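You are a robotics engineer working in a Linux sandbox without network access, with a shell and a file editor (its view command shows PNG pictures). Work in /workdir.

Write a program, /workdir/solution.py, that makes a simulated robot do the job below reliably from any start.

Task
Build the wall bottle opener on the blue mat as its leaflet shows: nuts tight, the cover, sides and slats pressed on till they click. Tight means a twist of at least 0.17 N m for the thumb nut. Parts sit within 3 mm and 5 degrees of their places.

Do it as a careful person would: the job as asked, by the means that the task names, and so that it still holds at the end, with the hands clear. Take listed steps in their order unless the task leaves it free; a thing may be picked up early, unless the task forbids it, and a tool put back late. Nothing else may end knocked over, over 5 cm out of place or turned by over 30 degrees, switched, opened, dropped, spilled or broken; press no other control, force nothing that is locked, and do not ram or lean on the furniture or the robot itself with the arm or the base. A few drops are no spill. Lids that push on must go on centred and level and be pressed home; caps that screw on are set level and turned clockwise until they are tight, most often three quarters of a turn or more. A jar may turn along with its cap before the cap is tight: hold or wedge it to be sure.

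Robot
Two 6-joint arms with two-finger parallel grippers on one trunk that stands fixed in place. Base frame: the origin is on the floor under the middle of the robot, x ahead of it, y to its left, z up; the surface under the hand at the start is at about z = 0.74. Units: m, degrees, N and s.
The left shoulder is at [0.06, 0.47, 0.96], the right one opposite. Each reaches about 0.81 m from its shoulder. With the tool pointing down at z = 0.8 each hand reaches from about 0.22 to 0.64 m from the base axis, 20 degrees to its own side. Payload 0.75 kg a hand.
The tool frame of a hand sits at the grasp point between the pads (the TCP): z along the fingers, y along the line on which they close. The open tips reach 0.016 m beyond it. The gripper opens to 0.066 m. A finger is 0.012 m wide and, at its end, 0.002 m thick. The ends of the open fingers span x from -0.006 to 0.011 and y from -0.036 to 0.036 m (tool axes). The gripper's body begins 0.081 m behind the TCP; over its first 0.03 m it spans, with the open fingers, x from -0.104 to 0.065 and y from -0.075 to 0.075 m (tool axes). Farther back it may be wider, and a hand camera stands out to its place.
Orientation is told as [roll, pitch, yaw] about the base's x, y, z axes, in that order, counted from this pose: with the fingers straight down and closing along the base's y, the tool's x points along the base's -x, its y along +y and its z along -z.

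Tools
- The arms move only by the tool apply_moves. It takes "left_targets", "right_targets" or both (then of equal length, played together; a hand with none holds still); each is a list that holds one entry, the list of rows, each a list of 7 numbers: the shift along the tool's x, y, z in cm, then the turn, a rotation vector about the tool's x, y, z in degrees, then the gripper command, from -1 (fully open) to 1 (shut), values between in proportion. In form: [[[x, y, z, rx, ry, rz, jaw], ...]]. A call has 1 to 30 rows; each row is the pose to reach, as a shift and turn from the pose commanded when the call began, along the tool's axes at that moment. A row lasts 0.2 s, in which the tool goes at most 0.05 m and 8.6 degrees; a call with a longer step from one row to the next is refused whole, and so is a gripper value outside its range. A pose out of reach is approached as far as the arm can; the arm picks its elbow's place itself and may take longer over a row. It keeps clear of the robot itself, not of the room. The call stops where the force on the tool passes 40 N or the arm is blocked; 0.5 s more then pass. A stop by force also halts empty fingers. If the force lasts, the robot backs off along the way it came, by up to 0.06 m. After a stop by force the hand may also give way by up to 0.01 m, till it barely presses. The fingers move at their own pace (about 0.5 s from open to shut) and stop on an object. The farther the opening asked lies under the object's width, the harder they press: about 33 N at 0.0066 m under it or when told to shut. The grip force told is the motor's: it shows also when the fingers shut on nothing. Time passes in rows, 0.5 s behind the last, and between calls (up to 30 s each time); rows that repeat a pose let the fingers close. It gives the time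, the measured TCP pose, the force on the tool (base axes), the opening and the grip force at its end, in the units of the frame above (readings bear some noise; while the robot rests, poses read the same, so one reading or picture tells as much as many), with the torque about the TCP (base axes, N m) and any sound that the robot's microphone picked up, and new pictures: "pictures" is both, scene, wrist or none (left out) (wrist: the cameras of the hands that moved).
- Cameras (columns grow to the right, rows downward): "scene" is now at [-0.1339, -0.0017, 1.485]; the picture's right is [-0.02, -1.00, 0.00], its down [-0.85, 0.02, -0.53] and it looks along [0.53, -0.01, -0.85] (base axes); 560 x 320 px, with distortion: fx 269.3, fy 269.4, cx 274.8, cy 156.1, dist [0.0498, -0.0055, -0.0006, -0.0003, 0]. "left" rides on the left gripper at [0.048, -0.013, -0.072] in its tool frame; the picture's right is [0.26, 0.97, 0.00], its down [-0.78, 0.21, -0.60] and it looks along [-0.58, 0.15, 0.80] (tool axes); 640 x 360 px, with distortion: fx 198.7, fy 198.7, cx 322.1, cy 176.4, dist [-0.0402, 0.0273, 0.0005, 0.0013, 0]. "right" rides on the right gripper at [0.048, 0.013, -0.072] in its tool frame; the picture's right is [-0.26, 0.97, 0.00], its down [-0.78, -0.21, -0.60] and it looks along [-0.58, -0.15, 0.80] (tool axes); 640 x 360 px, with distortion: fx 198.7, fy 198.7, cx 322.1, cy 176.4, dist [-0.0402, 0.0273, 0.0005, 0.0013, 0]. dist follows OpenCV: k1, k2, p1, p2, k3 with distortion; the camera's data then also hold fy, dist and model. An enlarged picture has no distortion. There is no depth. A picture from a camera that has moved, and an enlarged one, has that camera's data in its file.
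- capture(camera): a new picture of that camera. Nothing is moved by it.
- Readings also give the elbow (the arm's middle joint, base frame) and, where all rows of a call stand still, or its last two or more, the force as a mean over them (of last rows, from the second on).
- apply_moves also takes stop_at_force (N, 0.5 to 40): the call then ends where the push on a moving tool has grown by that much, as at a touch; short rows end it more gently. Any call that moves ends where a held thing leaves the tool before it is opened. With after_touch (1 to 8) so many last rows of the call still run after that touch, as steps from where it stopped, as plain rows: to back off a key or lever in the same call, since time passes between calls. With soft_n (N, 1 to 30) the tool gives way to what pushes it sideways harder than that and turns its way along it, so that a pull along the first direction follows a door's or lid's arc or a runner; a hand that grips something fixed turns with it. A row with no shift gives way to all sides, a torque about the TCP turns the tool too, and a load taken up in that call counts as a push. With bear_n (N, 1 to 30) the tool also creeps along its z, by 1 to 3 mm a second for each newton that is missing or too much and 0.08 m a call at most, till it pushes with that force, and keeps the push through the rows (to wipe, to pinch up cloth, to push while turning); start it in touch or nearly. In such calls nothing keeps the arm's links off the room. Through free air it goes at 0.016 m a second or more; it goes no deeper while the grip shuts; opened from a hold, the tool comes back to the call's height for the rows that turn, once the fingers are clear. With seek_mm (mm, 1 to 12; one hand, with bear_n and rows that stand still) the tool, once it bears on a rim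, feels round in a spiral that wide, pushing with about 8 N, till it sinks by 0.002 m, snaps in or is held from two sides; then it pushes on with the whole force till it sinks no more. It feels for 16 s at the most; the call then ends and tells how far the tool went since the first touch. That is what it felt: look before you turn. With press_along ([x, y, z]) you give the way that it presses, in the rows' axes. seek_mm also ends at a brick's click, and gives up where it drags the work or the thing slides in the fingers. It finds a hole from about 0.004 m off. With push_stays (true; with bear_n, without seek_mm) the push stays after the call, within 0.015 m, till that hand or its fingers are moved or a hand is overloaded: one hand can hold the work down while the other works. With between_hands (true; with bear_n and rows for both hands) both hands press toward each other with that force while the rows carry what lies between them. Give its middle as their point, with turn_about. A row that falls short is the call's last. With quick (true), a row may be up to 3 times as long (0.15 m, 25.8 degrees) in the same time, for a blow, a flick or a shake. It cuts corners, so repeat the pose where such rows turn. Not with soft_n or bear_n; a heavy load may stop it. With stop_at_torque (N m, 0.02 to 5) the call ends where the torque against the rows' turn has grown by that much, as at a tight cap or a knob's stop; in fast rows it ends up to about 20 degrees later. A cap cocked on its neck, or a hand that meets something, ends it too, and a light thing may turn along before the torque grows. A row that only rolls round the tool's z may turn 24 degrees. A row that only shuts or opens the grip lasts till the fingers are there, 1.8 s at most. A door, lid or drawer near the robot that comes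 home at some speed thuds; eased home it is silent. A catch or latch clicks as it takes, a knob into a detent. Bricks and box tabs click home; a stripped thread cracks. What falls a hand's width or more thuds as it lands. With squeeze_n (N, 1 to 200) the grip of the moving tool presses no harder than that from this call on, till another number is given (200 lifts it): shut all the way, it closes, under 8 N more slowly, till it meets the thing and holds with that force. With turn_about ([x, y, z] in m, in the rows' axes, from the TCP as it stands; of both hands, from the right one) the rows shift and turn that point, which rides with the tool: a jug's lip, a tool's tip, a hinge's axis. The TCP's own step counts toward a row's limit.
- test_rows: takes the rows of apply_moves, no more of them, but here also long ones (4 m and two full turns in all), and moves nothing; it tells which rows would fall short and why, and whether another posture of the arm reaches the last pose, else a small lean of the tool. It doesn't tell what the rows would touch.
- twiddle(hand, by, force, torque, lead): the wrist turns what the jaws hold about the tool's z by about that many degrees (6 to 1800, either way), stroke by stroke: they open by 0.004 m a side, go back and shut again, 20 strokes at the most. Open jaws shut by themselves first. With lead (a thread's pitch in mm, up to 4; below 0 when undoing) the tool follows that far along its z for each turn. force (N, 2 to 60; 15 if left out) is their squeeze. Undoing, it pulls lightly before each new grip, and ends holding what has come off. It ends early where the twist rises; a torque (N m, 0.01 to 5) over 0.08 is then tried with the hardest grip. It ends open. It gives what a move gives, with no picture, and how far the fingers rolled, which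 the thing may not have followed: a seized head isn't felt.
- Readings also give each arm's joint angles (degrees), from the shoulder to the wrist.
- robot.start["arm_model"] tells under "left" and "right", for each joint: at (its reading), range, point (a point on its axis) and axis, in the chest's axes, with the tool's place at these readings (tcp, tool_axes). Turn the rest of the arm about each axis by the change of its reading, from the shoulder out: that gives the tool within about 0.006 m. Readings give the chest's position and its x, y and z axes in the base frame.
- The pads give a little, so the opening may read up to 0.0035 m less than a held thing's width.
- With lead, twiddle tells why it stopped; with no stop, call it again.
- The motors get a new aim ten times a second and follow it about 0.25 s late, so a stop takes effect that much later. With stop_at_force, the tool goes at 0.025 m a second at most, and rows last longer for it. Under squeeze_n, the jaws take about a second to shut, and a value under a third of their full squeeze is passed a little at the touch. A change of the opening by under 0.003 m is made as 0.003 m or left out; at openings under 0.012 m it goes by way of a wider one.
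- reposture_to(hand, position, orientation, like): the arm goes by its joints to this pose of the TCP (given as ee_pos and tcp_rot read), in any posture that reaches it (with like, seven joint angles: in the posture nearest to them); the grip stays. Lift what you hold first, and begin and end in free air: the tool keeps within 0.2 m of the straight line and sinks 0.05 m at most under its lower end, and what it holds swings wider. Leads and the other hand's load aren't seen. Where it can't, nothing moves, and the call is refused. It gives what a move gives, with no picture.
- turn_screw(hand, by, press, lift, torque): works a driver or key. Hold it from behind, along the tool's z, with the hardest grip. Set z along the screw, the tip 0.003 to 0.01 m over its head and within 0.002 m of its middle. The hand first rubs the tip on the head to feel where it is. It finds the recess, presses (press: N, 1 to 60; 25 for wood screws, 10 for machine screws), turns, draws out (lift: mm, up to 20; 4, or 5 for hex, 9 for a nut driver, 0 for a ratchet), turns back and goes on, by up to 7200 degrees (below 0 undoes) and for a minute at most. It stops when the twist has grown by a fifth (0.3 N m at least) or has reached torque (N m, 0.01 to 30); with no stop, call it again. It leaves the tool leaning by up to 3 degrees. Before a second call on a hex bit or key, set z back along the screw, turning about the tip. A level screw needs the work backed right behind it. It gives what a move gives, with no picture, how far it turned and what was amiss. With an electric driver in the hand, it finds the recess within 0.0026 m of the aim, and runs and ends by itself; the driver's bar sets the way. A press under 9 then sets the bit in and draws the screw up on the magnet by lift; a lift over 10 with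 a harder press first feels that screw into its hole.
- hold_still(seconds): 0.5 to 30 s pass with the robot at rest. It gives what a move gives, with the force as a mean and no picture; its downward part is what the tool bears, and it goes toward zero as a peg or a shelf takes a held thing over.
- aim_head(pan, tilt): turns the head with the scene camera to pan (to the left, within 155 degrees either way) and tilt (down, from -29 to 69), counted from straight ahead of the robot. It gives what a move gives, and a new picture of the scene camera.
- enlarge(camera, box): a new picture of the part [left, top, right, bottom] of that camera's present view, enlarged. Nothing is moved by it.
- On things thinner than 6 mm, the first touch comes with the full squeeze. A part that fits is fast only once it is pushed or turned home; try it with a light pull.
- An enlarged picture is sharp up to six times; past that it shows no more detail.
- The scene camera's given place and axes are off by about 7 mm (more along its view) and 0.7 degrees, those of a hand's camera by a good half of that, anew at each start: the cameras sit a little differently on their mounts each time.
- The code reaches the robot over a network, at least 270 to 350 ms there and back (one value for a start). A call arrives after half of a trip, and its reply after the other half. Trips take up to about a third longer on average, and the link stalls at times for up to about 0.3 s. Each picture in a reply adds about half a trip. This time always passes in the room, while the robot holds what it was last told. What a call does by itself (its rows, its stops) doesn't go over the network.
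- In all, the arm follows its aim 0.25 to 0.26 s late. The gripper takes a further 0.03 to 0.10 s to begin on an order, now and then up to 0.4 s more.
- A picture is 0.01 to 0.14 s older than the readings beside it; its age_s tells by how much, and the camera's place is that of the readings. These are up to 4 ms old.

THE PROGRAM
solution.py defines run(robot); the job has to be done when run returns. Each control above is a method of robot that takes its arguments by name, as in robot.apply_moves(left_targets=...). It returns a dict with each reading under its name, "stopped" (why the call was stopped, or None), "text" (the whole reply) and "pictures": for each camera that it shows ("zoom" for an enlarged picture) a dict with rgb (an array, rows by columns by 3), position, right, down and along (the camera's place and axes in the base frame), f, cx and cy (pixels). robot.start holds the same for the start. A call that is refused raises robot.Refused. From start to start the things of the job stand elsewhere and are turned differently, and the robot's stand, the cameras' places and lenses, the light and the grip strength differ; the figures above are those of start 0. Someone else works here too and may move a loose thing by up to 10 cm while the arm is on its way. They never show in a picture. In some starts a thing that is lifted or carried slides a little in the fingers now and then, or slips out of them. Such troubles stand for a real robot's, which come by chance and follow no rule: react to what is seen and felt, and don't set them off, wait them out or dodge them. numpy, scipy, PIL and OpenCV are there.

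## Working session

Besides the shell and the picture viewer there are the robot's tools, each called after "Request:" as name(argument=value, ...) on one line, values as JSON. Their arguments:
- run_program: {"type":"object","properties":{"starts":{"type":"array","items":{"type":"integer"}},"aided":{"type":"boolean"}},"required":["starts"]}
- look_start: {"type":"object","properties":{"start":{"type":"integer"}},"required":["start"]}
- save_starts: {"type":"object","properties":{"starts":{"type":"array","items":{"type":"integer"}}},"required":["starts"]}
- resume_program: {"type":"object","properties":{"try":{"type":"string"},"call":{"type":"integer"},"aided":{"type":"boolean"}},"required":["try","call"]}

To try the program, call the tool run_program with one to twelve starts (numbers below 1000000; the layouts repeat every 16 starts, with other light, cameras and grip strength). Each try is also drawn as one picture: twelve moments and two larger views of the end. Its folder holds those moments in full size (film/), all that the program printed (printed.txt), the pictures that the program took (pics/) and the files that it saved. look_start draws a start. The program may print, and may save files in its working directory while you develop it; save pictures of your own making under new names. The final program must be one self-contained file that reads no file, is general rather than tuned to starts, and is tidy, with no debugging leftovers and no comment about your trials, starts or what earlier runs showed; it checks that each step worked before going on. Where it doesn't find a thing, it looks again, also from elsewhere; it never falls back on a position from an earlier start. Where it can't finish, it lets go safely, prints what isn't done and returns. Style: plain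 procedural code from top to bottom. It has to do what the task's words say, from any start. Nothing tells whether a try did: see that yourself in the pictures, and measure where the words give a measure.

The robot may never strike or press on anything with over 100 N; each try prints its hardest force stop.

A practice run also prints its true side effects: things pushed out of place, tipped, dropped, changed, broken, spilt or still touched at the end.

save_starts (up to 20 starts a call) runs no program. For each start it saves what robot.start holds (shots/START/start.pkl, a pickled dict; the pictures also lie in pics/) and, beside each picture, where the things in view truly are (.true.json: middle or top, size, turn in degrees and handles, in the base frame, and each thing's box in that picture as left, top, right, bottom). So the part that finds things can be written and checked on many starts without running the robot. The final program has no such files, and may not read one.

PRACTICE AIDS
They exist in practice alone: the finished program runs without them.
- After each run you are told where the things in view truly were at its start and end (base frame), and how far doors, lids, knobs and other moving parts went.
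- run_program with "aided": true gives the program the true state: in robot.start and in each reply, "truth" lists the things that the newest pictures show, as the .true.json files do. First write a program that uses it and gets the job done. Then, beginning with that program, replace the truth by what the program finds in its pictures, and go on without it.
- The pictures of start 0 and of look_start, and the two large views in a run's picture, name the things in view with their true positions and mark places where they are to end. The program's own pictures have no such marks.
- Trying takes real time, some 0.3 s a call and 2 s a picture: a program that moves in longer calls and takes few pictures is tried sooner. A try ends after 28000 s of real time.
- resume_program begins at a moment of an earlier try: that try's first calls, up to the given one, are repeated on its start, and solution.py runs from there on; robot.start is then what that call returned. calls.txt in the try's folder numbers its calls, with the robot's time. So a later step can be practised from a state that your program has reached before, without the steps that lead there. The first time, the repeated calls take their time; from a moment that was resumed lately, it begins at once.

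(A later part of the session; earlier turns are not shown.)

```bash
cd /workdir; cat src/c_find.py
```

```text
# ---------------------------------------------------------------- finding things

# Lit and shaded tone of each part against the table's: log brightness, red over green, green over blue.
TONES = {
    'plinth': ((0.9, -0.17, 0.0), (0.5, -0.1, 0.1)), 'opener': ((-0.1, -0.23, -0.18), (-0.7, -0.2, -0.15)),
    'bottom': ((0.55, 0.03, 0.13), (-0.1, 0.18, 0.36)), 'side': ((0.58, -0.04, 0.25), (0.0, 0.1, 0.5)),
    'slat': ((0.2, 0.5, 0.12), (-0.3, 0.6, 0.25)), 'nut': ((0.6, -0.06, 0.3), (-0.6, 0.19, 0.69)),
    'slug': ((0.6, -0.26, -0.16), (-0.4, -0.08, 0.05)), 'cover': ((0.62, -0.15, 0.06), (0.05, -0.07, 0.19))}
# The turn about its own z after which a part looks and fits the same.
SYMMETRY = {'board': 360, 'plinth': 180, 'opener': 360, 'bottom': 180, 'side': 180, 'slat': 180,
            'nut': 15, 'slug': 15, 'cover': 15}
ROUND = ('nut', 'slug', 'cover')
SLOTTED = ('side', 'bottom')
# How a part may lie after a fall: turned about its own x by so many degrees.
TIPPED = {'nut': (90, 180), 'slug': (90,), 'cover': (90, 180), 'bottom': (90,), 'side': (90,)}
# Where the board's middle is looked for, from the robot; and the parts, from the mat's middle.
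BOARD_AREA = np.array([[0.38, -0.25], [0.75, 0.33]])
AREA = np.array([[-0.30, -0.28], [0.18, 0.32]])


def grid(low, high, step):
    x, y = np.meshgrid(np.arange(low[0], high[0], step), np.arange(low[1], high[1], step), indexing='ij')
    return np.stack([x, y, 0 * x], -1)


def find_mat(picture, board):
    """The pose of the rectangle of the mat's size that best covers the blue near the board; or None."""
    step = 0.002
    points = grid(board['pose'][:2, 3] - (0.25, 0.35), board['pose'][:2, 3] + (0.25, 0.35), step) + UP * TABLE
    pixels, depth = project(picture, points)
    covered = hidden(points.reshape(-1, 3), picture['pose'][:3, 3], board).reshape(depth.shape)
    shown = in_frame(picture, pixels, depth) & ~covered
    colour = np.log(colours_at(picture, pixels) + 8)
    colour -= np.median(colour[shown], axis=0)
    blue = np.minimum((colour[..., 2] - colour[..., 0]) / 0.8, (colour[..., 2] - colour[..., 1]) / 0.43)
    blue = np.clip((blue - 0.35) / 0.25, -0.6, 1) * shown
    best = (0.04, None)
    for yaw in np.arange(-25, 25.1, 1) * DEG:
        offset = grid((-0.2, -0.2), (0.201, 0.201), step) @ about(2, yaw)
        kernel = (np.abs(offset[..., :2]) < (0.075, 0.18)).all(-1)
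        merit = cv2.filter2D(blue, -1, kernel / kernel.sum(), borderType=cv2.BORDER_CONSTANT)
        merit[np.linalg.norm(points - board['pose'][:3, 3], axis=-1) > 0.16] = 0
        if merit.max() > best[0]:
            best = (merit.max(), flat(*points.reshape(-1, 3)[merit.argmax()], yaw))
    return best[1]


def joined(tiles):
    """One picture out of several enlarged ones of the same view."""
    def inner(picture):
        return np.array([[picture['focal'][0], 0, picture['centre'][0]],
                         [0, picture['focal'][1], picture['centre'][1]], [0, 0, 1]])
    whole = dict(tiles[0])
    sizes = [np.array(tile['image'].shape[1::-1]) for tile in tiles]
    maps = [inner(whole) @ whole['pose'][:3, :3].T @ tile['pose'][:3, :3] @ np.linalg.inv(inner(tile)) for tile in tiles]
    corners = np.vstack([cv2.perspectiveTransform(np.array([[(0.0, 0.0), span]]), warp)[0] for span, warp in zip(sizes, maps)])
    low = np.ceil(corners.min(0))
    span = tuple((corners.max(0) - low - 1).astype(int))
    total, weight = 0, 1e-9
    for tile, warp in zip(tiles, maps):
        warp = np.array([[1, 0, -low[0]], [0, 1, -low[1]], [0, 0, 1]]) @ warp
        fade = np.outer(*[np.bartlett(n) + 0.01 for n in tile['image'].shape[:2]]).astype(np.float32)
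        fade = cv2.warpPerspective(fade, warp, span)[..., None]
        total = total + fade * cv2.warpPerspective(tile['image'], warp, span, borderMode=cv2.BORDER_REPLICATE)
        weight = weight + fade
    whole.update(image=(total / weight).astype(np.float32), centre=whole['centre'] - low)
    return whole


def tone_match(job, picture, kind, pixels):
    """From 0 to 1: how well the colour at each pixel suits this kind of part."""
    if 'table tone' not in picture:
        places, depth = project(picture, carry(job['bench']['pose'], grid((-0.28, -0.26), (0.14, 0.24), 0.01)))
        places = places[in_frame(picture, places, depth)]
        picture['table tone'] = np.median(colours_at(picture, places[None])[0], axis=0) if len(places) else 90.0
    rows = np.resize(pixels, (len(pixels) // 1000 + 1, 1000, 2))
    level = np.log((colours_at(picture, rows).reshape(-1, 3)[:len(pixels)] + 8) / (picture['table tone'] + 8))
    leeway = (0.3, 0.08, 0.1)
    tone = np.column_stack([level.mean(1), -np.diff(level)]) / leeway
    lit, shaded = np.array(TONES[kind]) / leeway
    share = np.clip((tone - lit) @ (shaded - lit) / size(shaded - lit) ** 2, 0, 1)
    return np.exp(-0.5 * ((tone - lit - np.outer(share, shaded - lit)) ** 2).sum(1))


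def colour_match(job, picture, body, screens):
    corners = body['shape']['corners']
    mix = np.random.default_rng(0).dirichlet(np.full(len(corners), 2.5 / len(corners)), 60)
    points = carry(body['pose'], mix @ corners)
    pixels, depth = project(picture, points)
    shown = in_frame(picture, pixels, depth)
    for screen in screens:
        shown &= ~hidden(points, picture['pose'][:3, 3], screen)
    return tone_match(job, picture, body['kind'], pixels[shown]).mean() if shown.sum() > 3 else 0.0


def resting_height(job, kind, points, tipped=0):
    """The height of what a part rests on when its middle is over these points."""
    reach = 0.45 * SHAPES[kind]['radius']
    if kind == 'board':
        return np.full(points.shape[:-1], TABLE + 0.002)
    height = np.full(points.shape[:-1], TABLE)
    for body, count in ((job['bench'], None), (job['board'], 1)):
        local = carry(invert(body['pose']), points)[..., :2]
        for _, low, high in body['shape']['solids'][:count]:
            over = ((local > low[:2] - reach) & (local < high[:2] + reach)).all(-1)
            height = np.where(over, np.maximum(height, body['pose'][2, 3] + high[2]), height)
    if kind in SLOTTED and not tipped:
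        in_rack = np.abs(height - TABLE - RACK_TOP) < 0.001
        height = np.where(in_rack, height - SLOT_DEPTH, height)
    return height


def lying(kind, tipped):
    """The pose of a part that rests with its middle over the origin."""
    turn = about(0, tipped * DEG)
    middle = turn @ SHAPES[kind]['middle']
    return pose(turn, (-middle[0], -middle[1], -(SHAPES[kind]['corners'] @ turn.T)[:, 2].min()))


def unexplained(picture, maps, known):
    """The edge maps with what the known bodies account for toned down."""
    covered = np.zeros(maps.shape[1:], np.uint8)
    for body in known:
        corners, depths = project(picture, carry(body['pose'], body['shape']['corners']))
        if body['kind'] in TONES and depths.min() > 0.01:
            cv2.fillConvexPoly(covered, cv2.convexHull(np.int32(corners / 2)), 1)
        elif body['kind'] in ('board', 'bench'):
            for pixel in edge_samples(picture, [body], spacing=3)['pixel']:
                cv2.circle(covered, np.int32(pixel / 2 + 0.5), 2, 1, -1)
    return np.where(covered > 0, np.float32(0.25), np.minimum(maps, 0.7))


def likely_poses(job, picture, kind, tipped, screens):
    """The places and turns at which the picture's edges look most like the part."""
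    shape, rest = SHAPES[kind], lying(kind, tipped)
    step = max(0.0025, shape['radius'] / 26)
    if kind == 'board':
        places = grid(*BOARD_AREA, step).reshape(-1, 3)
    else:
        places = carry(job['bench']['pose'], grid(*AREA, step).reshape(-1, 3))
    places[:, 2] = resting_height(job, kind, places, tipped)
    middles = places + carry(rest, shape['middle'])
    pixels, depth = project(picture, middles)
    tone = np.ones(len(places))
    if kind != 'board':
        upper = project(picture, places + 1.9 * carry(rest, shape['middle']))[0]
        tone = np.maximum(tone_match(job, picture, kind, pixels), tone_match(job, picture, kind, upper))
    keep = in_frame(picture, pixels, depth) & (tone > 0.15) & (distance(middles, screens, 0.01) > 0.002)
    if not keep.any():
        return []
    places, pixels = places[keep], pixels[keep]
    maps = unexplained(picture, edge_maps(picture, 6 if kind == 'board' else 3), screens)
    yaws = [0] if kind in ROUND and tipped != 90 else np.arange(0, 360 if tipped else SYMMETRY[kind], 4 if step > 0.003 else 6)
    merit = np.zeros((len(places), len(yaws)))
    cells = np.unique(places[:, :2] // (0.1 * np.median(depth[keep])), axis=0, return_inverse=True)[1].ravel()
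    for cell in range(cells.max() + 1):
        inside = np.nonzero(cells == cell)[0]
        anchor = inside[len(inside) // 2]
        for column, yaw in enumerate(yaws):
            frame = flat(*places[anchor], yaw * DEG) @ rest
            points, along, _ = outline(shape, carry(invert(frame), picture['pose'][:3, 3]))
            some = np.nonzero(points[:, 2] > (SLOT_DEPTH if kind in SLOTTED and not tipped else -1))[0]
            some = some[::len(some) // 70 + 1]
            template = project(picture, carry(frame, points[some]))[0]
            tangent = project(picture, carry(frame, points[some] + 1e-4 * along[some]))[0] - template
            merit[inside, column] = edge_support(maps, pixels[inside, None] + template - pixels[anchor], tangent[:, ::-1] * (1, -1))
    merit *= 1 + tone[keep, None]
    found = []
    while len(found) < 50 and merit.max() > 0:
        row, column = np.unravel_index(merit.argmax(), merit.shape)
        found += [flat(*places[row], (yaws[column] + flip) * DEG) @ rest for flip in range(0, SYMMETRY[kind], 180)]
        merit[np.linalg.norm(places[:, :2] - places[row, :2], axis=1) < 2.5 * step] = 0
    return found


def middle_of(body):
    return carry(body['pose'], body['shape']['middle'])


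def in_line(picture, body, others):
    """Whether the body only covers a known one of its kind."""
    eye = picture['pose'][:3, 3]
    ray = (middle_of(body) - eye) / size(middle_of(body) - eye)
    return any(other['kind'] == body['kind'] and size(np.cross(middle_of(other) - eye, ray)) < 0.008 for other in others)


def bar_contrast(picture, opener):
    """Above zero if the opener's shiny bar is at the end where its pose has it."""
    spots = (grid((19, -8), (25.1, 8.1), 1) + (0, 0, 12)) * MM
    bar, hood = [colours_at(picture, project(picture, carry(opener['pose'], spots * (end, 1, 1)))[0]) for end in (1, -1)]
    return np.ptp(bar.mean((1, 2))) - np.ptp(hood.mean((1, 2)))


def merit_of(job, picture, body, screens):
    """From 0 to 1: how well a fitted body agrees with the picture and with what else is known."""
    others = [screen for screen in screens if screen['kind'] != 'bench']
    inner = carry(body['pose'], 0.7 * body['shape']['corners'] + 0.3 * body['shape']['middle'])
    if distance(inner, others, 0.01).min() < 0 or in_line(picture, body, others):
        return 0
    if body['kind'] == 'opener' and bar_contrast(picture, body) < 0:
        return 0
    colour = 1 if body['kind'] == 'board' else colour_match(job, picture, body, screens)
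    return body['match'] * min(1, 0.4 + colour) * body['seen'] / (body['seen'] + 3)


def search(job, picture, kind, screens, tipped=0):
    """The body of this kind that fits the picture best, apart from those that are known; or None."""
    maps = np.minimum(edge_maps(picture, 6 if kind == 'board' else 3), 0.7)
    bodies = []
    for frame in likely_poses(job, picture, kind, tipped, screens):
        body = {'kind': kind, 'shape': SHAPES[kind], 'pose': frame}
        samples = edge_samples(picture, [body], screens)
        if len(samples['pixel']) > 8:
            body.update(seen=len(samples['pixel']), match=edge_support(maps, samples['pixel'], samples['normal']))
            bodies.append(body)
    bodies = sorted(bodies, key=lambda body: -merit_of(job, picture, body, screens))[:6]
    for body in bodies:
        rough_fit(picture, [body], screens, mover([body], spread(0.005 if kind == 'board' else 0.0015, 0, 0, 2 * DEG)))
        fine_fit([picture], [body], screens, [mover([body], spread(0.004, 0.006 if kind == 'board' else 0.001, 0, 3 * DEG))])
        body['merit'] = merit_of(job, picture, body, screens)
    return max((body for body in bodies if body['merit'] > 0.47), key=lambda body: body['merit'], default=None)


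def find_bench(job, picture):
    """Finds the board, the mat and the tray, and corrects the picture's pose by their known sizes."""
    board = search(job, picture, 'board', [])
    if board is None:
        return False
    board['pose'][2, 3] = TABLE + 0.002
    movers = [mover([picture], spread(0.007, 0.01, 0.7 * DEG, 0.7 * DEG)), mover([board], spread(0.02, 0, 0, 3 * DEG))]
    rough_fit(picture, [board], [], movers[1])
    fine_fit([picture], [board], [], movers)
    mat = find_mat(picture, board)
    if mat is None:
        return False
    bench = {'kind': 'bench', 'shape': SHAPES['bench'], 'pose': mat}
    fine_fit([picture], [bench, board], [], movers + [mover([bench], spread(0.004, 0, 0, DEG))])
    job.update(board=board, bench=bench, surroundings={'kind': 'surroundings', 'shape': SURROUNDINGS, 'pose': bench['pose']})
    return bench['match'] > 0.35 and board['match'] > 0.55
```

```bash
cd /workdir; cat src/d_arms.py src/e_plan.py
```

```text
# ---------------------------------------------------------------- the arms

DOWN = np.diag([-1.0, 1.0, -1.0])
FLANGE = about(1, np.pi / 2)
SHOULDERS = {'left': np.array([0.06, 0.47, 0.96]), 'right': np.array([0.06, -0.47, 0.96])}
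UPPER_ARM, FOREARM, HAND = np.array([0.05955, 0, 0.3]), 0.3, 0.19974
FULL_OPENING = 0.066
TIP = np.array([0, 0, 0.013])
JOINT_RANGE = np.array([(-170, -40, 24, -168, 10, -170), (170, 68, 160, 168, 120, 170)]) * DEG
# How far each joint's command leads its reading when it turns backward and forward.
PLAY = np.array([(-0.3, -2.0, -1.1, -0.15, -0.25, -0.3), (0.33, -0.55, -0.15, 0.25, 0.15, 0.3)]) * DEG
# An arm's errors: joint offsets, sag, the shoulder's place, and a lasting and a passing twist of the tool.
ERROR_SIZES = np.r_[np.array([1.5, 1.5, 1.5, 2.5, 2, 1.5, 0.4, 0.4, 0.6]) * DEG, 0.01, 0.01, 0.004,
                    [0.005] * 3, [0.6 * DEG] * 3, [0.0012] * 3, [0.25 * DEG] * 3]


def arm_at(hand, joints):
    """The tool's pose and the elbow's place at these joint angles."""
    waist, shoulder, elbow, roll, pitch, twist = np.moveaxis(joints, -1, 0)
    fore = about(2, waist) @ about(1, shoulder + elbow - np.pi / 2)
    last = fore @ about(0, roll) @ about(1, pitch) @ about(0, twist)
    middle = SHOULDERS[hand] + about(2, waist) @ about(1, shoulder) @ UPPER_ARM
    return pose(last @ FLANGE, middle + FOREARM * fore[..., 0] + HAND * last[..., 0]), middle


def joints_at(hand, tool):
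    x, y, z = np.moveaxis(tool[..., :3, 3] - HAND * tool[..., :3, 2] - SHOULDERS[hand], -1, 0)
    upper, span = size(UPPER_ARM), np.sqrt(x * x + y * y + z * z)
    waist, slope = np.arctan2(y, x), np.arctan2(np.hypot(x, y), z)
    rise, drop = [np.arccos(np.clip((a * a + span ** 2 - b * b) / (2 * a * span), -1, 1)) for a, b in ((upper, FOREARM), (FOREARM, upper))]
    shoulder = slope - rise - np.arctan2(UPPER_ARM[0], UPPER_ARM[2])
    wrist = about(1, np.pi / 2 - slope - drop) @ about(2, -waist) @ tool[..., :3, :3] @ FLANGE.T
    return np.stack([waist, shoulder, slope + drop - shoulder, np.arctan2(wrist[..., 1, 0], -wrist[..., 2, 0]),
                     np.arccos(np.clip(wrist[..., 0, 0], -1, 1)), np.arctan2(wrist[..., 0, 1], wrist[..., 0, 2])], -1)


def joint_errors(joints, error):
    _, shoulder, elbow, roll, pitch, _ = np.moveaxis(joints, -1, 0)
    fore = shoulder + elbow
    levers = np.stack([np.sin(shoulder) + np.sin(fore) - 1.5, np.sin(fore) - 0.9, np.sin(fore + pitch * np.cos(roll)) / 2], -1)
    return error[:6] + (2 * levers * error[6:9]) @ np.eye(6)[[1, 2, 4]]


def tool_error(error):
    return twisted(np.eye(4), error[12:18] + error[18:])


def true_tool(arm, joints, error):
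    """Where the tool that carries the camera truly is at these readings."""
    return pose(place=error[9:12]) @ arm_at(arm['hand'], joints + joint_errors(joints, error))[0] @ tool_error(error)


def grip_pose(arm):
    return true_tool(arm, arm['joints'], arm['error']) @ arm['fingers']


def joints_for(arm, grip):
    """The readings at which the fingers truly have this pose."""
    error = arm['error']
    true = joints_at(arm['hand'], pose(place=-error[9:12]) @ grip @ invert(tool_error(error) @ arm['fingers']))
    joints = true
    for _ in range(3):
        joints = true - joint_errors(joints, error)
    return joints


def joint_margin(joints):
    return np.minimum(joints - JOINT_RANGE[0], JOINT_RANGE[1] - joints).min(-1)


def read_pose(reply, hand):
    turn = Rotation.from_euler('xyz', reply[hand + '_tcp_rot'], degrees=True).as_matrix()
    return pose(turn @ DOWN, reply[hand + '_ee_pos'])


def make_arm(robot, hand):
    tool = read_pose(robot.start, hand)
    return {'robot': robot, 'hand': hand, 'aim': tool, 'joints': joints_at(hand, tool), 'seen at': joints_at(hand, tool),
            'opening': FULL_OPENING, 'gap': FULL_OPENING, 'play': PLAY.copy(), 'error': np.zeros(24), 'doubt': np.diag(ERROR_SIZES ** 2),
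            'mount': invert(tool) @ picture_of(robot.start['pictures'][hand])['pose'], 'fingers': np.eye(4), 'held': None}


def note(arm, reply):
    hand = arm['hand']
    arm.update(joints=joints_at(hand, read_pose(reply, hand)), gap=reply[hand + '_finger_gap'])
    if reply['stopped'] or any('out of reach' in key for key in reply):
        arm['aim'] = arm_at(hand, arm['joints'] + PLAY.mean(0))[0]
        arm['play'] = PLAY.copy()
    return reply


def send(arm, aims, **options):
    """Runs the rows that lead through these commanded poses."""
    jaw = float(np.clip(1 - 2 * arm['opening'] / FULL_OPENING, -1, 1))
    steps = invert(arm['aim']) @ np.array(aims)
    turns = Rotation.from_matrix(steps[:, :3, :3]).as_rotvec(degrees=True)
    rows = np.column_stack([steps[:, :3, 3] * 100, turns, np.full(len(steps), jaw)]).tolist()
    reply = arm['robot'].apply_moves(**{arm['hand'] + '_targets': [rows]}, **options)
    arm['aim'] = aims[-1]
    return note(arm, reply)


def between(start, end, step, turn=6 * DEG):
    """Poses along the straight way from start to end, without the start."""
    twist = difference(start, end)
    count = int(max(size(twist[:3]) / step, size(twist[3:]) / turn)) + 1
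    return [twisted(start, twist * (k + 1) / count) for k in range(count)]


def follow(arm, path, free=True, **options):
    """Moves through a list of joint readings, with each joint's command leading by its play.

    In free air the play is measured anew on the way. Returns the last reply.
    """
    before = arm['joints']
    travel = np.diff([before, *path], axis=0)
    share = np.clip(0.5 + travel * len(path) / (0.2 * DEG), 0, 1)
    aims, last = [], arm['aim']
    for goal in arm_at(arm['hand'], np.array(path) + arm['play'][0] + share * np.diff(arm['play'], axis=0))[0]:
        aims += between(last, goal, 0.045, 7.5 * DEG)
        last = goal
    for first in range(0, len(aims), 20):
        reply = send(arm, aims[first:first + 20], **options)
        if reply['stopped']:
            return reply
    if free:
        lead = joints_at(arm['hand'], arm['aim']) - arm['joints']
        turned = np.abs(arm['joints'] - before) > 0.2 * DEG
        arm['play'] += 0.25 * turned * (lead - arm['play'][0] - share[-1] * (arm['play'][1] - arm['play'][0]))
    return reply


def move(arm, goal, step=0.015, free=True, **options):
    """Takes the fingers straight to this pose."""
    return follow(arm, joints_for(arm, np.array(between(grip_pose(arm), goal, step))), free, **options)


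def shift(arm, vector, step=0.004, **options):
    """Shifts the commanded pose, which keeps what corrections it holds."""
    return send(arm, between(arm['aim'], pose(place=vector) @ arm['aim'], step), **options)


def nudge(arm, goal, point=TIP, within=0.0005, tries=5):
    """Brings a point of the tool over its goal with the wrist alone, whose joints have the least play."""
    def miss(joints):
        grip = true_tool(arm, joints, arm['error']) @ arm['fingers']
        return np.r_[(carry(goal, point) - carry(grip, point))[:2], 0.04 * difference(grip, goal)[5]]
    for _ in range(tries):
        off = miss(arm['joints'])
        if size(off) < within:
            return True
        slopes = np.column_stack([off - miss(arm['joints'] + 1e-4 * unit) for unit in np.eye(6)[3:]]) / 1e-4
        change = np.linalg.solve(slopes.T @ slopes + 0.01 ** 2 * np.eye(3), slopes.T @ off)
        change *= min(1.1, 1.5 * DEG / size(change))
        send(arm, [arm_at(arm['hand'], joints_at(arm['hand'], arm['aim']) + np.r_[0, 0, 0, change])[0]])
    return size(miss(arm['joints'])) < within


def set_opening(arm, opening, **options):
    arm['opening'] = opening
    return send(arm, [arm['aim']] * 2, **options)


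def reposture(arm, joints):
    """Goes to these readings by the robot's own way, after which its commanded pose is known."""
    aim = arm_at(arm['hand'], joints + PLAY.mean(0))[0]
    angles = Rotation.from_matrix(aim[:3, :3] @ DOWN).as_euler('xyz', degrees=True)
    reply = arm['robot'].reposture_to(hand=arm['hand'], position=aim[:3, 3].tolist(), orientation=angles.tolist())
    arm.update(aim=aim, play=PLAY.copy())
    return note(arm, reply)


def age_errors(arm):
    """Forgets the passing part of the arm's error as far as it has moved since its last picture."""
    kept = 0.97 * np.exp(-size((arm['joints'] - arm['seen at']) * (1, 1, 1, 0.4, 0.4, 0.3)) / (25 * DEG))
    scale = np.r_[np.ones(18), np.full(6, kept)]
    arm['error'] = arm['error'] * scale
    arm['doubt'] = arm['doubt'] * np.outer(scale, scale) + np.diag((1 - scale ** 2) * ERROR_SIZES ** 2)
    arm['seen at'] = arm['joints']


def error_slopes(arm):
    """The twist of the true tool for a unit of each error."""
    tool = true_tool(arm, arm['joints'], arm['error'])
    return np.column_stack([difference(tool, true_tool(arm, arm['joints'], arm['error'] + 1e-5 * unit)) for unit in np.eye(24)]) / 1e-5


def learn_errors(arm, slopes, group):
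    """Takes over what a fit has shown about the tool's pose."""
    gain = arm['doubt'] @ slopes.T @ np.linalg.inv(group['twists']).T
    arm['error'] = arm['error'] + gain @ group['moved']
    arm['doubt'] = arm['doubt'] - gain @ (np.eye(6) - group['doubt']) @ gain.T


# ---------------------------------------------------------------- planning grasps and ways

# Boxes round the right gripper's body in the tool's frame; the left one is its mirror image.
GRIPPER_BOXES = [(-28, 28, -75, 75, -112, -83), (-104, -28, -25, 25, -130, -83), (-28, 28, -32, 32, -200, -112),
                 (36, 60, 1, 25, -92, -68), (28, 64, -8, 32, -104, -84)]
ARM_RADIUS = 0.04
LEANS = np.arange(-35, 66, 5) * DEG
# Grasps of each part: places of the fingertips' middle (mm), turns of the closing line (degrees),
# the width between the fingers (mm) and a cost.
GRASPS = {
    'plinth': [([(x, 0, 4) for x in range(-54, 55, 9)], (0, 180), 52, 0)],
    'opener': [([(x, 0, 2) for x in range(-48, 49, 8)], (0, 180), 42, 0)],
    'nut': [([(0, 0, 12)], range(0, 360, 10), 23.6, 0)],
    'slug': [([(0, 0, 12)], range(0, 360, 10), 20, 0)],
    'cover': [([(0, 0, 11)], range(0, 360, 10), 36, 0)],
    'bottom': [([(x, 0, 33) for x in range(-24, 25, 8)], (0, 180), 8, 0)],
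    'side': [([(x, 0, 36) for x in range(-36, 37, 9)], (0, 180), 12, 0),
             ([(x, 0, 57) for x in (-29, 29)], range(0, 360, 10), 6, 4)],
    'slat': [([(0, y, 3) for y in range(-30, 31, 10)], (90, 270), 34, 0)],
}
# How far over its place a part is let go where the fingers can't follow it all the way.
DROP = {'plinth': 0.005, 'opener': 0.007, 'slug': 0.004}
HOVER = 0.035


def surface_points(low, high, gap):
    axes = [np.linspace(a, b, int((b - a) / gap) + 2) for a, b in zip(low, high)]
    points = np.stack(np.meshgrid(*axes), -1).reshape(-1, 3)
    return points[((points == low) | (points == high)).any(1)]


def gripper_points(hand, opening):
    """Points on the fingers and on the gripper's body, in the tool's frame."""
    tip, root = np.array(FINGER_HULLS[0]).reshape(2, 4, 3)
    rings = [tip + share * (root - tip) for share in np.linspace(0, 1, 9) ** 1.5]
    finger = np.vstack([*rings, *[(ring[:2] + ring[2:]) / 2 for ring in rings], FINGER_HULLS[1]]) * MM + (0, opening / 2, 0)
    body = np.vstack([surface_points(box[0::2], box[1::2], 25) for box in GRIPPER_BOXES]) * MM
    return np.vstack([finger, finger * (1, -1, 1)]), body * (1, -1 if hand == 'left' else 1, 1)


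def placed(frames, points):
    return points @ np.swapaxes(frames[..., :3, :3], -1, -2) + frames[..., None, :3, 3]


def clearance(arm, grips, opening, obstacles, load=None):
    """The room left round the fingers, and round the rest of the arm, at each of these poses."""
    fingers, body = gripper_points(arm['hand'], opening)
    if load is not None:
        fingers = np.vstack([fingers, load])
    elbow = arm_at(arm['hand'], joints_for(arm, grips))[1]
    wrist = grips[:, :3, 3] - HAND * grips[:, :3, 2]
    forearm = wrist[:, None] + np.linspace(0, 1, 10)[:, None] * (elbow - wrist)[:, None]
    rest = np.minimum(distance(placed(grips, body), obstacles, 0.03).min(1), distance(forearm, obstacles).min(1) - ARM_RADIUS)
    return distance(placed(grips, fingers), obstacles, 0.03).min(1), rest


def hand_pose(point, turn, lean):
    """The tool's pose with its fingertips round a point. A lean above zero lowers the camera."""
    axes = about(2, turn) @ DOWN @ about(1, -lean)
    return pose(axes, point - axes @ TIP)


def reach_costs(arm, grips):
    margin = np.minimum(*[joint_margin(joints_for(arm, raised(grips, height))) for height in (0, HOVER)])
    return np.where(margin > 0, 5 * np.exp(-np.abs(margin) / (5 * DEG)), np.inf)


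def room_costs(arm, grips, opening, obstacles):
    fingers, rest = clearance(arm, np.vstack([grips, raised(grips, HOVER)]), opening, obstacles)
    room = np.minimum(fingers, rest / 2 - 0.001).reshape(2, -1).min(0)
    return np.where(room > 0, 5 * np.exp(-np.abs(room) / 0.002), np.inf)


def cheapest(arm, awkward, stages, obstacles, limit=np.inf):
    """The best row of poses, with one pose out of each stage's row: its cost and those poses.

    A stage is an array of rows of poses and the fingers' opening. Room is checked only for the leaders.
    """
    costs = [reach_costs(arm, poses) for poses, _ in stages]
    checked = [cost == np.inf for cost in costs]
    while True:
        total = awkward + sum(cost.min(1) for cost in costs)
        leaders = np.argsort(total)[:6]
        if total[leaders[0]] >= limit:
            return np.inf, None
        picks = [(leaders[0], cost[leaders[0]].argmin()) for cost in costs]
        if all(done[pick] for done, pick in zip(checked, picks)):
            return total[leaders[0]], [poses[pick] for (poses, _), pick in zip(stages, picks)]
        for (poses, opening), cost, done in zip(stages, costs, checked):
            todo = np.zeros(cost.shape, bool)
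            todo[leaders[:, None], np.argsort(cost[leaders], kind='stable')[:, :3]] = True
            todo &= ~done
            if todo.any():
                cost[todo] += room_costs(arm, poses[todo], opening, obstacles)
                done |= todo


def open_for(width):
    return min(FULL_OPENING, width + 0.014)


def plan_transfer(arms, part, goal, obstacles, drop=0.0, limit=np.inf):
    """The cheapest way for one hand to take a part to its goal; or None."""
    kind, best = part['kind'], None
    ends = np.array([goal @ flat(0, 0, 0, turn * DEG) for turn in range(0, 360, 360 if kind in ROUND else SYMMETRY[kind])])
    for arm, (points, turns, width, extra) in itertools.product(arms, GRASPS[kind]):
        rows = list(itertools.product(points, [turns] if kind in ROUND else [[turn] for turn in turns], LEANS))
        grasps = np.array([hand_pose(np.array(point) * MM, np.array(row) * DEG, lean) for point, row, lean in rows])
        awkward = np.array([extra + ((lean / DEG - 20) / 25) ** 2 + (np.hypot(*point[:2]) / 28) ** 2 for point, _, lean in rows])
        stages = [(part['pose'] @ grasps, open_for(width * MM)), (raised(ends @ grasps, drop), width * MM + 0.006)]
        cost, poses = cheapest(arm, awkward, stages, obstacles, limit)
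        if poses is not None:
            grasp, limit = invert(part['pose']) @ poses[0], cost
            best = {'cost': cost, 'arm': arm, 'grasp': grasp, 'width': width * MM, 'goal': raised(poses[1], -drop) @ invert(grasp)}
    return best


def plan_way(arm, goal, obstacles):
    """Joint readings that lead to the goal's clear of everything, with the arm raised as far as needed; or None."""
    start = arm['joints']
    load = None if arm['held'] is None else carry(arm['held']['grip'], arm['held']['shape']['corners'])
    best = (-0.006, None)
    for lift, fold in itertools.product((0, 4, 8, 13, 20, 28), (0, 12, 30)):
        up = np.array([0, -lift - fold, fold, 0, 0, 0]) * DEG
        corners, path = [start, start + up, goal + up, goal], [start]
        for first, last in zip(corners, corners[1:]):
            twist = difference(*arm_at(arm['hand'], np.array([first, last]))[0])
            count = int(np.ceil(max(size(twist[:3]) / 0.025, np.abs(last - first).max() / (5 * DEG))))
            path += list(np.linspace(first, last, count + 1)[1:])
        path = np.array(path)
        if joint_margin(path).min() < min(0, joint_margin(path[[0, -1]]).min()) - 1e-6:
            continue
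        grips = true_tool(arm, path, arm['error']) @ arm['fingers']
        room = np.minimum(*clearance(arm, grips, arm['opening'], obstacles, load))
        needed = [0.8 * room[end] + 0.15 * np.linalg.norm(grips[:, :3, 3] - grips[end, :3, 3], axis=1) for end in (0, -1)]
        spare = (room - np.minimum(0.022, np.minimum(*needed))).min()
        if spare > best[0] and len(path) > 1 and room[1:].min() > 0:
            best = (spare, path[1:])
        if best[0] >= 0:
            break
    return best[1]
```

```bash
cd /workdir; cat src/f_look.py src/g_skills.py; cat exp.py; cat solution.py; cat lay.py t_plan.py t_find.py build.py
```

```text
# ---------------------------------------------------------------- looking

def things(job, *but):
    """Everything that stands on the table and whose place is known."""
    bodies = [job['bench'], job['surroundings'], job['board'], *[part for part in job['parts'] if part['state'] in ('loose', 'set')]]
    return [body for body in bodies if not any(body is other for other in but)]


def assembly(job):
    return [job['board'], *[part for part in job['parts'] if part['state'] == 'set']]


def enlarged(robot, camera, box):
    return picture_of(robot.enlarge(camera=camera, box=[int(round(side)) for side in box])['pictures']['zoom'])


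def overview(job, area):
    """A sharp picture of the scene camera that shows these points."""
    robot = job['robot']
    wide = picture_of(robot.capture(camera='scene')['pictures']['scene'])
    limit = np.array(wide['image'].shape[1::-1])
    pixels = np.clip(project(wide, area)[0], 0, limit)
    tile = limit // 4
    low, high = np.minimum(pixels.min(0), limit - tile), np.maximum(pixels.max(0) - tile, 0)
    counts = np.ceil(np.maximum(high - low, 0) / (tile - 4)).astype(int) + 1
    starts = itertools.product(*[np.linspace(a, b, count).round() for a, b, count in zip(low, high, counts)])
    picture = joined([enlarged(robot, 'scene', (*start, *(start + tile))) for start in starts])
    picture['pose'] = job['scene fix'] @ picture['pose']
    return picture


def hand_pictures(arm, points=None):
    """A picture of the hand's camera, and an enlarged one round the points, at their likely true poses."""
    robot, hand = arm['robot'], arm['hand']
    pictures = [picture_of(robot.capture(camera=hand)['pictures'][hand])]
    age_errors(arm)

    def correct(picture):
        arm['joints'] = joints_at(hand, picture['pose'] @ invert(arm['mount']))
        picture['pose'] = true_tool(arm, arm['joints'], arm['error']) @ arm['mount']
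    correct(pictures[0])
    if points is not None:
        limit = np.array(pictures[0]['image'].shape[1::-1])
        pixels = project(pictures[0], points)[0]
        span = limit * np.clip(((np.ptp(pixels, axis=0) + 24) / limit).max(), 0.25, 0.55)
        start = np.clip((pixels.min(0) + pixels.max(0) - span) / 2, 0, limit - span)
        pictures.append(enlarged(robot, hand, (*start, *(start + span))))
        correct(pictures[1])
    return pictures


def fingers_of(arm):
    return {'kind': 'fingers', 'shape': finger_shape(arm['gap'] + 0.002 * (arm['held'] is not None)), 'pose': grip_pose(arm)}


def measure_fingers(arm):
    """Finds where the fingers truly are before the hand's camera."""
    twists = spread(0.005, 0.005, 0.004, 0.004)
    for opening in (0.034, 0.014):
        set_opening(arm, opening)
        pictures = hand_pictures(arm, carry(grip_pose(arm), np.array([(-0.01, -0.03, 0.02), (0.015, 0.03, -0.025)])))
        for picture in pictures:
            picture['pose'] = arm['mount']
        fingers = dict(fingers_of(arm), pose=arm['fingers'])
        group = mover([fingers], twists, arm['mount'][:3, 3])
        rough_fit(pictures[0], [fingers], [], group)
        fine_fit(pictures[:1], [fingers], [], [group])
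        fine_fit(pictures, [fingers], [], [group])
        arm['fingers'], twists = fingers['pose'], twists @ np.linalg.cholesky(group['doubt']) * 2


def grip_doubt(arm, scale):
    """How a part can sit askew between the fingers: mostly along their faces."""
    axes = grip_pose(arm)[:3, :3]
    sizes = np.array([scale, 0.3 * MM, scale, 0.7 * DEG, scale / MM * 1.5 * DEG, 0.7 * DEG])
    return np.kron(np.eye(2), axes) * sizes


def look(job, arm, target=None, close=True):
    """Takes pictures with the hand's camera and fits the arm, the held part and the things in view to them.

    The target may be further off than the rest. Returns the wide picture, or None if too little fits.
    """
    held = arm['held']
    points = None
    if close and held is not None:
        points = carry(grip_pose(arm) @ held['grip'], held['shape']['corners'])
        points = np.vstack([points, points - UP * 0.025])
    elif close and target is not None:
        points = carry(target['pose'], target['shape']['corners'])
    pictures = hand_pictures(arm, points)
    wide, fingers = pictures[0], fingers_of(arm)
    carried = [] if held is None else [held]
    for body in carried:
        body['pose'] = fingers['pose'] @ body['grip']
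    still = [body for body in things(job, job['surroundings'])
             if body['shape']['radius'] > 0.1 or in_frame(wide, *project(wide, middle_of(body)), -40)]
    screens = [fingers, job['surroundings']]
    before = [body['pose'] for body in still]
    slopes = error_slopes(arm)
    camera = mover([*pictures, fingers, *carried], np.linalg.cholesky(slopes @ arm['doubt'] @ slopes.T),
                   true_tool(arm, arm['joints'], arm['error'])[:3, 3])
    rough_fit(wide, still, screens + carried, camera)
    groups = [camera, mover(assembly(job), spread(0.0015, 0.0002, 0.05 * DEG, 0.5 * DEG))]
    for body in still:
        if body.get('state') == 'loose':
            groups.append(mover([body], spread(0.003 if body is target else 0.0015, 0.0004, 0, (1.5 if body is target else 0.7) * DEG)))
            if body is target:
                rough_fit(wide, [body], screens + [other for other in still if other is not body], groups[-1])
    for body in carried:
        groups.append(mover([body], grip_doubt(arm, 0.002), fingers['pose'][:3, 3]))
        rough_fit(wide, [body], screens, groups[-1])
    fine_fit(pictures[:1], still + carried, screens, groups)
    match, seen = fine_fit(pictures, still + carried, screens, groups, FINER)
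    job['debug'] = (pictures, still + carried, screens, match, seen, groups)
    if match < 0.3 or seen < 60:
        for body, frame in zip(still, before):
            body['pose'] = frame
        return None
    learn_errors(arm, slopes, camera)
    for body in carried:
        body['grip'] = invert(fingers['pose']) @ body['pose']
    return wide


# ---------------------------------------------------------------- handling things

HOMES = {'left': pose(DOWN, (0.25, 0.42, 1.05)), 'right': pose(DOWN, (0.25, -0.42, 1.05))}
KINDS = ('side', 'side', 'bottom', 'plinth', 'opener', 'slat', 'slat', 'cover', 'nut', 'nut', 'slug')


def travel(job, arm, goal):
    """Takes the fingers to a pose in free air, after the other arm has made room."""
    for other in job['arms']:
        if other is not arm:
            go_home(job, other)
    return travel_to(job, arm, joints_for(arm, goal))


def travel_to(job, arm, joints):
    path = plan_way(arm, joints, things(job))
    return path is not None and not follow(arm, path)['stopped']


def go_home(job, arm):
    home = joints_at(arm['hand'], HOMES[arm['hand']])
    return np.abs(arm['joints'] - home).max() < 4 * DEG or travel_to(job, arm, home)


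def get_ready(robot):
    job = {'robot': robot, 'arms': [make_arm(robot, hand) for hand in HANDS], 'scene fix': np.eye(4), 'parts': []}
    for arm in job['arms']:
        reposture(arm, joints_at(arm['hand'], HOMES[arm['hand']]))
    robot.aim_head(pan=3, tilt=50)
    picture = overview(job, np.array([(x, y, TABLE) for x in (0.23, 0.74) for y in (-0.34, 0.44)]))
    given = picture['pose']
    find_bench(job, picture)
    job['scene fix'] = picture['pose'] @ invert(given)
    for kind in KINDS:
        part = search(job, picture, kind, things(job))
        if part is not None:
            job['parts'].append(dict(part, state='loose'))
    return job


def settle(arm, goal, within=0.0006, tries=4):
    for _ in range(tries):
        move(arm, goal)
        if size(difference(grip_pose(arm), goal)[:3]) < within:
            break


def squared(grip, kind):
    """The part's pose in the tool's frame once the fingers have squared it and drawn it to their middle."""
    axes = grip[:3, :3]
    faces = np.cross(axes[:, 2], np.cross((0, 1, 0), axes[:, 2])) if kind in ROUND else axes[:, np.abs(axes[1]).argmax()]
    turn = rotation(np.cross(faces * np.sign(faces[1]), (0, 1, 0)))
    grip = pose(turn, TIP - turn @ TIP) @ grip
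    return pose(place=(0, -grip[1, 3], 0)) @ grip


"""development harness: logs, truth comparison, overlays"""
import sys; sys.path.insert(0,'/workdir')
import main
from main import *
from dbg import draw
from col import truth_bodies,NAMES
import pickle,time,json
cv2.setNumThreads(1)
np.set_printoptions(precision=1,suppress=True,linewidth=200)
ST={'truth':None,'n':0,'calls':0}
def tbodies(tr):
    out=[]
    for t in tr:
        if t['name'] in NAMES:
            k=NAMES[t['name']];out.append({'kind':k,'c':np.array(t['centre']),'yaw':t['yaw'],'tilt':t['tilt']})
    return out
class Wrap:
    def __init__(s,r): s.r=r;s.start=r.start;s.Refused=r.Refused;s.log=open('replies.txt','w')
    def __getattr__(s,n):
        f=getattr(s.r,n)
        def g(**k):
            r=f(**k);ST['calls']+=1;ST['last']=r
            if r.get('truth'):ST['truth']=r['truth']
            s.log.write('#%d %s %s\n%s\n'%(ST['calls'],n,{a:b for a,b in k.items() if 'targets' not in a},r['text'].split('truth')[0][:1500]));s.log.flush()
            return r
        return g
def rel(job,body):
    """estimated and true middle of a body in the board's frame"""
    T=tbodies(ST['truth'] or []);b=[t for t in T if t['kind']=='board'];c=[t for t in T if t['kind']==body['kind']]
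    if not b or not c:return None
    Bt=flat(*b[0]['c'][:2],TABLE+.002,b[0]['yaw']*DEG);Be=job['board']['pose']
    e=carry(invert(Be),middle_of(body));t=min(c,key=lambda t:size(carry(invert(Bt),t['c'])-e));tt=carry(invert(Bt),t['c'])
    per=SYMMETRY[body['kind']];dy=0 if body['kind'] in ROUND else ((yaw_of(body['pose'])-yaw_of(Be))/DEG-(t['yaw']-b[0]['yaw'])+per/2)%per-per/2
    return 'true %s err %s yaw %.1f tilt %.1f/%.1f'%(tt*1e3,(e-tt)*1e3,dy,np.degrees(np.arccos(min(1,body['pose'][2,2]))),t['tilt'])
def shot(job,tag,body=None):
    pics,bodies,screens,match,seen,groups=job['debug'];ST['n']+=1
    im=np.hstack([cv2.resize(draw(p,bodies,screens),(640,360)) for p in pics]);cv2.imwrite('L%03d_%s.jpg'%(ST['n'],tag),im)
    print('L%d'%ST['n'],tag,'#%d'%ST['calls'],'m%.2f/%d'%(match,seen),'cam',(groups[0]['twists']@groups[0]['moved'])*np.r_[[1e3]*3,[57.3]*3],'' if body is None else 'b%.2f/%d %s'%(body.get('match',0),body.get('seen',0),rel(job,body)))
def save(job,name='job.pkl'):
    j={k:v for k,v in job.items() if k not in('robot','debug')};j['arms']=[dict(a,robot=None) for a in job['arms']];pickle.dump(j,open(name,'wb'))
def load(robot,name):
    j=pickle.load(open(name,'rb'));j['robot']=robot
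    for a in j['arms']:a['robot']=robot
    return j
PL={'plinth':[(-90,0,20,0)],'opener':[(-90,0,30,0)],'nut':[(-135,0,35,0),(-45,0,35,0)],'slug':[(16,0,20,0)],'cover':[(16,0,20,0)],'bottom':[(147.15,0,12,90)],'side':[(108,43,12,0),(108,-43,12,0)],'slat':[(137,0,64.5,0),(79,0,64.5,0)]}
ENTRY={'plinth':29,'opener':19,'nut':14,'slug':8,'cover':8,'bottom':8,'side':8,'slat':8.5}
def st(job,arm,goal,tag):
    d=difference(goal,grip_pose(arm));r=ST['last'];h=arm['hand']
    print('  ',tag,'#%d'%ST['calls'],'off',d*np.r_[[1e3]*3,[57.3]*3],'F',r.get(h+'_wrist_force'),'gap %.1f'%(arm['gap']*1e3),[ (k,v) for k,v in r.items() if k not in('text','pictures','truth','clock') and not k.startswith(('left_','right_','chest','head','left joints','right joints')) and v])
def xpick(job,kind,n=0):
    u,v,z,y=PL[kind][n];place=flat(u*MM,v*MM,z*MM,y*DEG);B=job['board']
    plans=[(plan_transfer(job['arms'],p,B['pose']@place,things(job,p),DROP.get(kind,0)),p) for p in job['parts'] if p['kind']==kind and p['state']=='loose']
    plan,part=min([x for x in plans if x[0]],key=lambda x:x[0]['cost']);arm=plan['arm'];place=invert(B['pose'])@plan['goal']
    print(kind,arm['hand'],'lean %.0f'%(-np.arcsin(plan['grasp'][2,0])/DEG),'at',carry(plan['grasp'],TIP)*1e3)
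    arm['opening']=open_for(plan['width'])
    assert travel(job,arm,raised(part['pose']@plan['grasp'],HOVER));look(job,arm,part);shot(job,kind,part)
    g=part['pose']@plan['grasp'];settle(arm,g,.001,3);st(job,arm,g,'at part')
    set_opening(arm,0);st(job,arm,g,'shut')
    part.update(state='held',grip=squared(invert(grip_pose(arm))@part['pose'],kind),place=place);arm['held']=part
    move(arm,raised(g,HOVER));g0=part['grip'];look(job,arm);shot(job,'lift',part);print('   grip change',difference(g0,part['grip'])*np.r_[[1e3]*3,[57.3]*3])
    return arm,part
def aim(job,part,h): return raised(job['board']['pose']@part['place'],h*MM)@invert(part['grip'])
def xhover(job,arm,part):
    e=ENTRY[part['kind']]
    assert travel(job,arm,aim(job,part,max(35,e+12)));g0=part['grip'];look(job,arm);shot(job,'hover',part)
    settle(arm,aim(job,part,e+4),.001,2);st(job,arm,aim(job,part,e+4),'low');look(job,arm);shot(job,'low',part);print('   grip change',difference(g0,part['grip'])*np.r_[[1e3]*3,[57.3]*3])
    for i in range(2):move(arm,aim(job,part,e+2));st(job,arm,aim(job,part,e+2),'over')
def xrelease(job,arm,part):
    set_opening(arm,min(.066,arm['gap']+.009));arm['held']=None;part.update(state='set',pose=job['board']['pose']@part['place'])
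    move(arm,raised(grip_pose(arm),HOVER));look(job,arm,part);shot(job,'done',part)
MOVES=[]
_send=main.send
def lsend(arm,aims,**k):
    q0=arm['joints'].copy();a0=joints_at(arm['hand'],arm['aim']);r=_send(arm,aims,**k);h=arm['hand']
    MOVES.append(dict(hand=h,q0=q0,a0=a0,aims=joints_at(h,np.array(aims)),q=arm['joints'].copy(),clock=r['clock'],F=r[h+'_wrist_force'],opt=k,tag=ST.get('tag'),held=arm['held'] and arm['held']['kind']))
    pickle.dump(MOVES,open('moves.pkl','wb'));return r
main.send=lsend
def tr(robot,hand,*kinds):
    robot.capture(camera=hand);T=tbodies(ST['truth'])
    return ' '.join('%s %s %.0f'%(t['kind'][:3],np.round(t['c']*1e3).astype(int),t['yaw']) for t in T if t['kind'] in kinds and (t['kind']=='board' or t['c'][2]>.765))
def bear(arm,n,rows=6,**k): return main.send(arm,[arm['aim']]*rows,bear_n=n,press_along=(grip_pose(arm)[:3,:3].T@-UP).tolist(),**k)
def xinsert(job,arm,part,force=25):
    g=lambda:aim(job,part,0);e=ENTRY[part['kind']]
    bear(arm,4);st(job,arm,g(),'bear4')
    if difference(g(),grip_pose(arm))[2]>(e-2.5)*MM:bear(arm,8,2,seek_mm=3);st(job,arm,g(),'seek')
    look(job,arm);shot(job,'in',part)
    if force:
        for f in(10,force):bear(arm,f,8);st(job,arm,g(),'bear%d'%f)
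    reposture(arm,arm['joints']);st(job,arm,g(),'relax')
import sys; sys.path.insert(0,'/workdir')
from exp import *
K=np.array([150,265,227,60,50,20.])
def jac(h,q):
    t0=arm_at(h,q)[0];return np.array([(carry(arm_at(h,q+1e-6*e)[0],TIP)-carry(t0,TIP))/1e-6 for e in np.eye(6)])
def run(robot):
    robot=Wrap(robot);job=load(robot,'/workdir/runs/009_start0/job.pkl');arm=job['arms'][1];arm['play']=PLAY.copy();arm['opening']=0
    go_home(job,arm)
    for turn,lean,z in((0,25,.752),(0,0,.752),(0,-25,.752),(90,25,.752),(0,25,.80),(180,25,.752)):
        o=[]
        for y in(-.2,0.,.1):
            P=[hand_pose(np.array([x,y,z]),turn*DEG,lean*DEG) for x in np.arange(.40,.12,-.01)]
            steps=invert(arm['aim'])@np.array(P);rows=np.column_stack([steps[:,:3,3]*100,Rotation.from_matrix(steps[:,:3,:3]).as_rotvec(degrees=True),np.ones(len(P))]).tolist()
            r=robot.test_rows(right_targets=[rows]);o.append(str(r.get('right hand would fall short'))[:62])
        print(turn,lean,z,o)
    D=[]
    for turn,lean in((45,40),(90,35),(10,20)):
        g=hand_pose(np.array([.50,-.19,TABLE+.0055]),turn*DEG,lean*DEG);assert travel(job,arm,raised(g,.03));move(arm,raised(g,-.001),step=.004);q=joints_for(arm,g);J=jac('right',q)
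        for F in((0,0,4),(0,0,10),(0,0,18),(0,0,25),(6,0,25),(-6,0,25),(0,6,25),(0,-6,25),(0,0,25),(0,0,10)):
            a=q+np.r_[0,PLAY[1,1:3],0,0,0]+J@-np.array(F)/K;r=main.send(arm,between(arm['aim'],arm_at('right',a)[0],.004)+[arm_at('right',a)[0]]*3)
            D.append((turn,F,q,a,arm['joints'],r['right_mean force'],r['right_moment'],jac('right',arm['joints']),difference(g,grip_pose(arm))))
        move(arm,raised(g,.03),free=False)
    pickle.dump(D,open('D.pkl','wb'))
from col import *
import json
def layout(s):
    seen=[]
    for f in glob.glob(f'shots/{s}/pics/*.true.json'):
        d=json.load(open(f));d=d['things'] if isinstance(d,dict) and 'things' in d else d
        for t in d:
            if t['name'] in NAMES and not any(o['name']==t['name'] and size(np.array(o['centre'])-t['centre'])<.003 for o in seen): seen.append(t)
    return truth_bodies(seen)
if __name__=='__main__':
    for s in range(16):
        B=sorted(layout(s),key=lambda b:b['kind'])
        print(s,' '.join('%s(%.0f,%.0f,%.0f%s)'%(b['kind'][:3],*(b['pose'][:3,3]*1e3-(0,0,740)),'' if b['kind'] in ROUND else ';%.0f'%(yaw_of(b['pose'])/DEG)) for b in B))
from lay import *
import sys
PL={'plinth':[(-90,0,20,0)],'opener':[(-90,0,30,0)],'nut':[(-135,0,35,0),(-45,0,35,0)],'slug':[(16,0,20,0)],'cover':[(16,0,20,0)],'bottom':[(147,0,12,90)],'side':[(108,43,12,0),(108,-43,12,0)],'slat':[(137,0,64.5,0),(79,0,64.5,0)]}
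class R: start=pickle.load(open('shots/0/start.pkl','rb'))
arms=[make_arm(R,h) for h in HANDS]
for s in map(int,sys.argv[1:]):
    t0=time.time();B=layout(s);board=[b for b in B if b['kind']=='board'][0];c=[b for b in B if b['kind']=='bottom'][0]['pose']
    M=flat(c[0,3]+.122,c[1,3],TABLE);fix=[{'kind':'bench','shape':SHAPES['bench'],'pose':M},{'kind':'s','shape':SURROUNDINGS,'pose':M}]
    if sum(b['kind']=='nut' for b in B)<2:B.append({'kind':'nut','shape':SHAPES['nut'],'pose':flat(.505,.04,TABLE)})
    out=[]
    for k in PL:
        for p,(u,v,z,y) in zip([b for b in B if b['kind']==k],PL[k]):
            goal=board['pose']@flat(u*MM,v*MM,z*MM,y*DEG)
            pl=plan_transfer(arms,p,goal,fix+[b for b in B if b is not p],DROP.get(k,0))
            out.append(k[:3]+(':NONE' if pl is None else ':%s%.0f/%.0f%s'%(pl['arm']['hand'][0],-np.arcsin(pl['grasp'][2,0])/DEG,pl['cost'],'P' if pl['width']<.007 else '')));p['pose']=goal
    print(s,'%.0fs'%(time.time()-t0),' '.join(out))
from col import *
import sys
ims=[]
for s in(2,4,9,10,12,15):
    L=pickle.load(open(f'runs/007_start{s}/log.pkl','rb'));t0=time.time()
    head=[e for e in L if e['tag']=='head'][0];B=truth_bodies(head['truth'])
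    p=joined([picture_of(e['pictures']['zoom']) for e in L if e['tag']=='survey'])
    job={};ok=find_bench(job,p);b=job['bench'];K=[b,job['board'],job['surroundings']]
    out=[]
    for k in('side','side','bottom','plinth','opener','slat','slat','cover','nut','nut','slug'):
        f=search(job,p,k,K)
        if f is None:out.append(k+' MISSING');continue
        K.append(f);nx=search(job,p,k,K) if len(sys.argv)>1 and sum(x.get('kind')==k for x in K)==sum(x==k for x in('side','side','bottom','plinth','opener','slat','slat','cover','nut','nut','slug')) else None
        t=min([x for x in B if x['kind']==k] or [f],key=lambda x:size(x['pose'][:3,3]-f['pose'][:3,3]));tb=[x for x in B if x['kind']=='board'][0]
        d=difference(invert(tb['pose'])@t['pose'],invert(K[1]['pose'])@f['pose']);per=SYMMETRY[k]
        out.append('%s %.2f%s e%.1f/%.0f'%(k,f['merit'],'(%.2f)'%nx['merit'] if nx else '',size(d[:3])*1e3,0 if k in ROUND else (d[5]/DEG+per/2)%per-per/2))
    print(s,'%.1fs'%(time.time()-t0),p['image'].shape,'bench %.2f board %.2f'%(b['match'],K[1]['match']),b['pose'][:2,3]*1e3,'; '.join(out))
    ims.append(draw(p,K[:2]+K[3:],sc=1))
mont([i[80:540,180:1050] for i in ims],"v/a.png",1)
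import glob,sys
text=''.join(open(f).read() for f in sorted(glob.glob('/workdir/src/[a-z]_*.py')))
open('/workdir/main.py','w').write(text.rstrip()+'\n')
```

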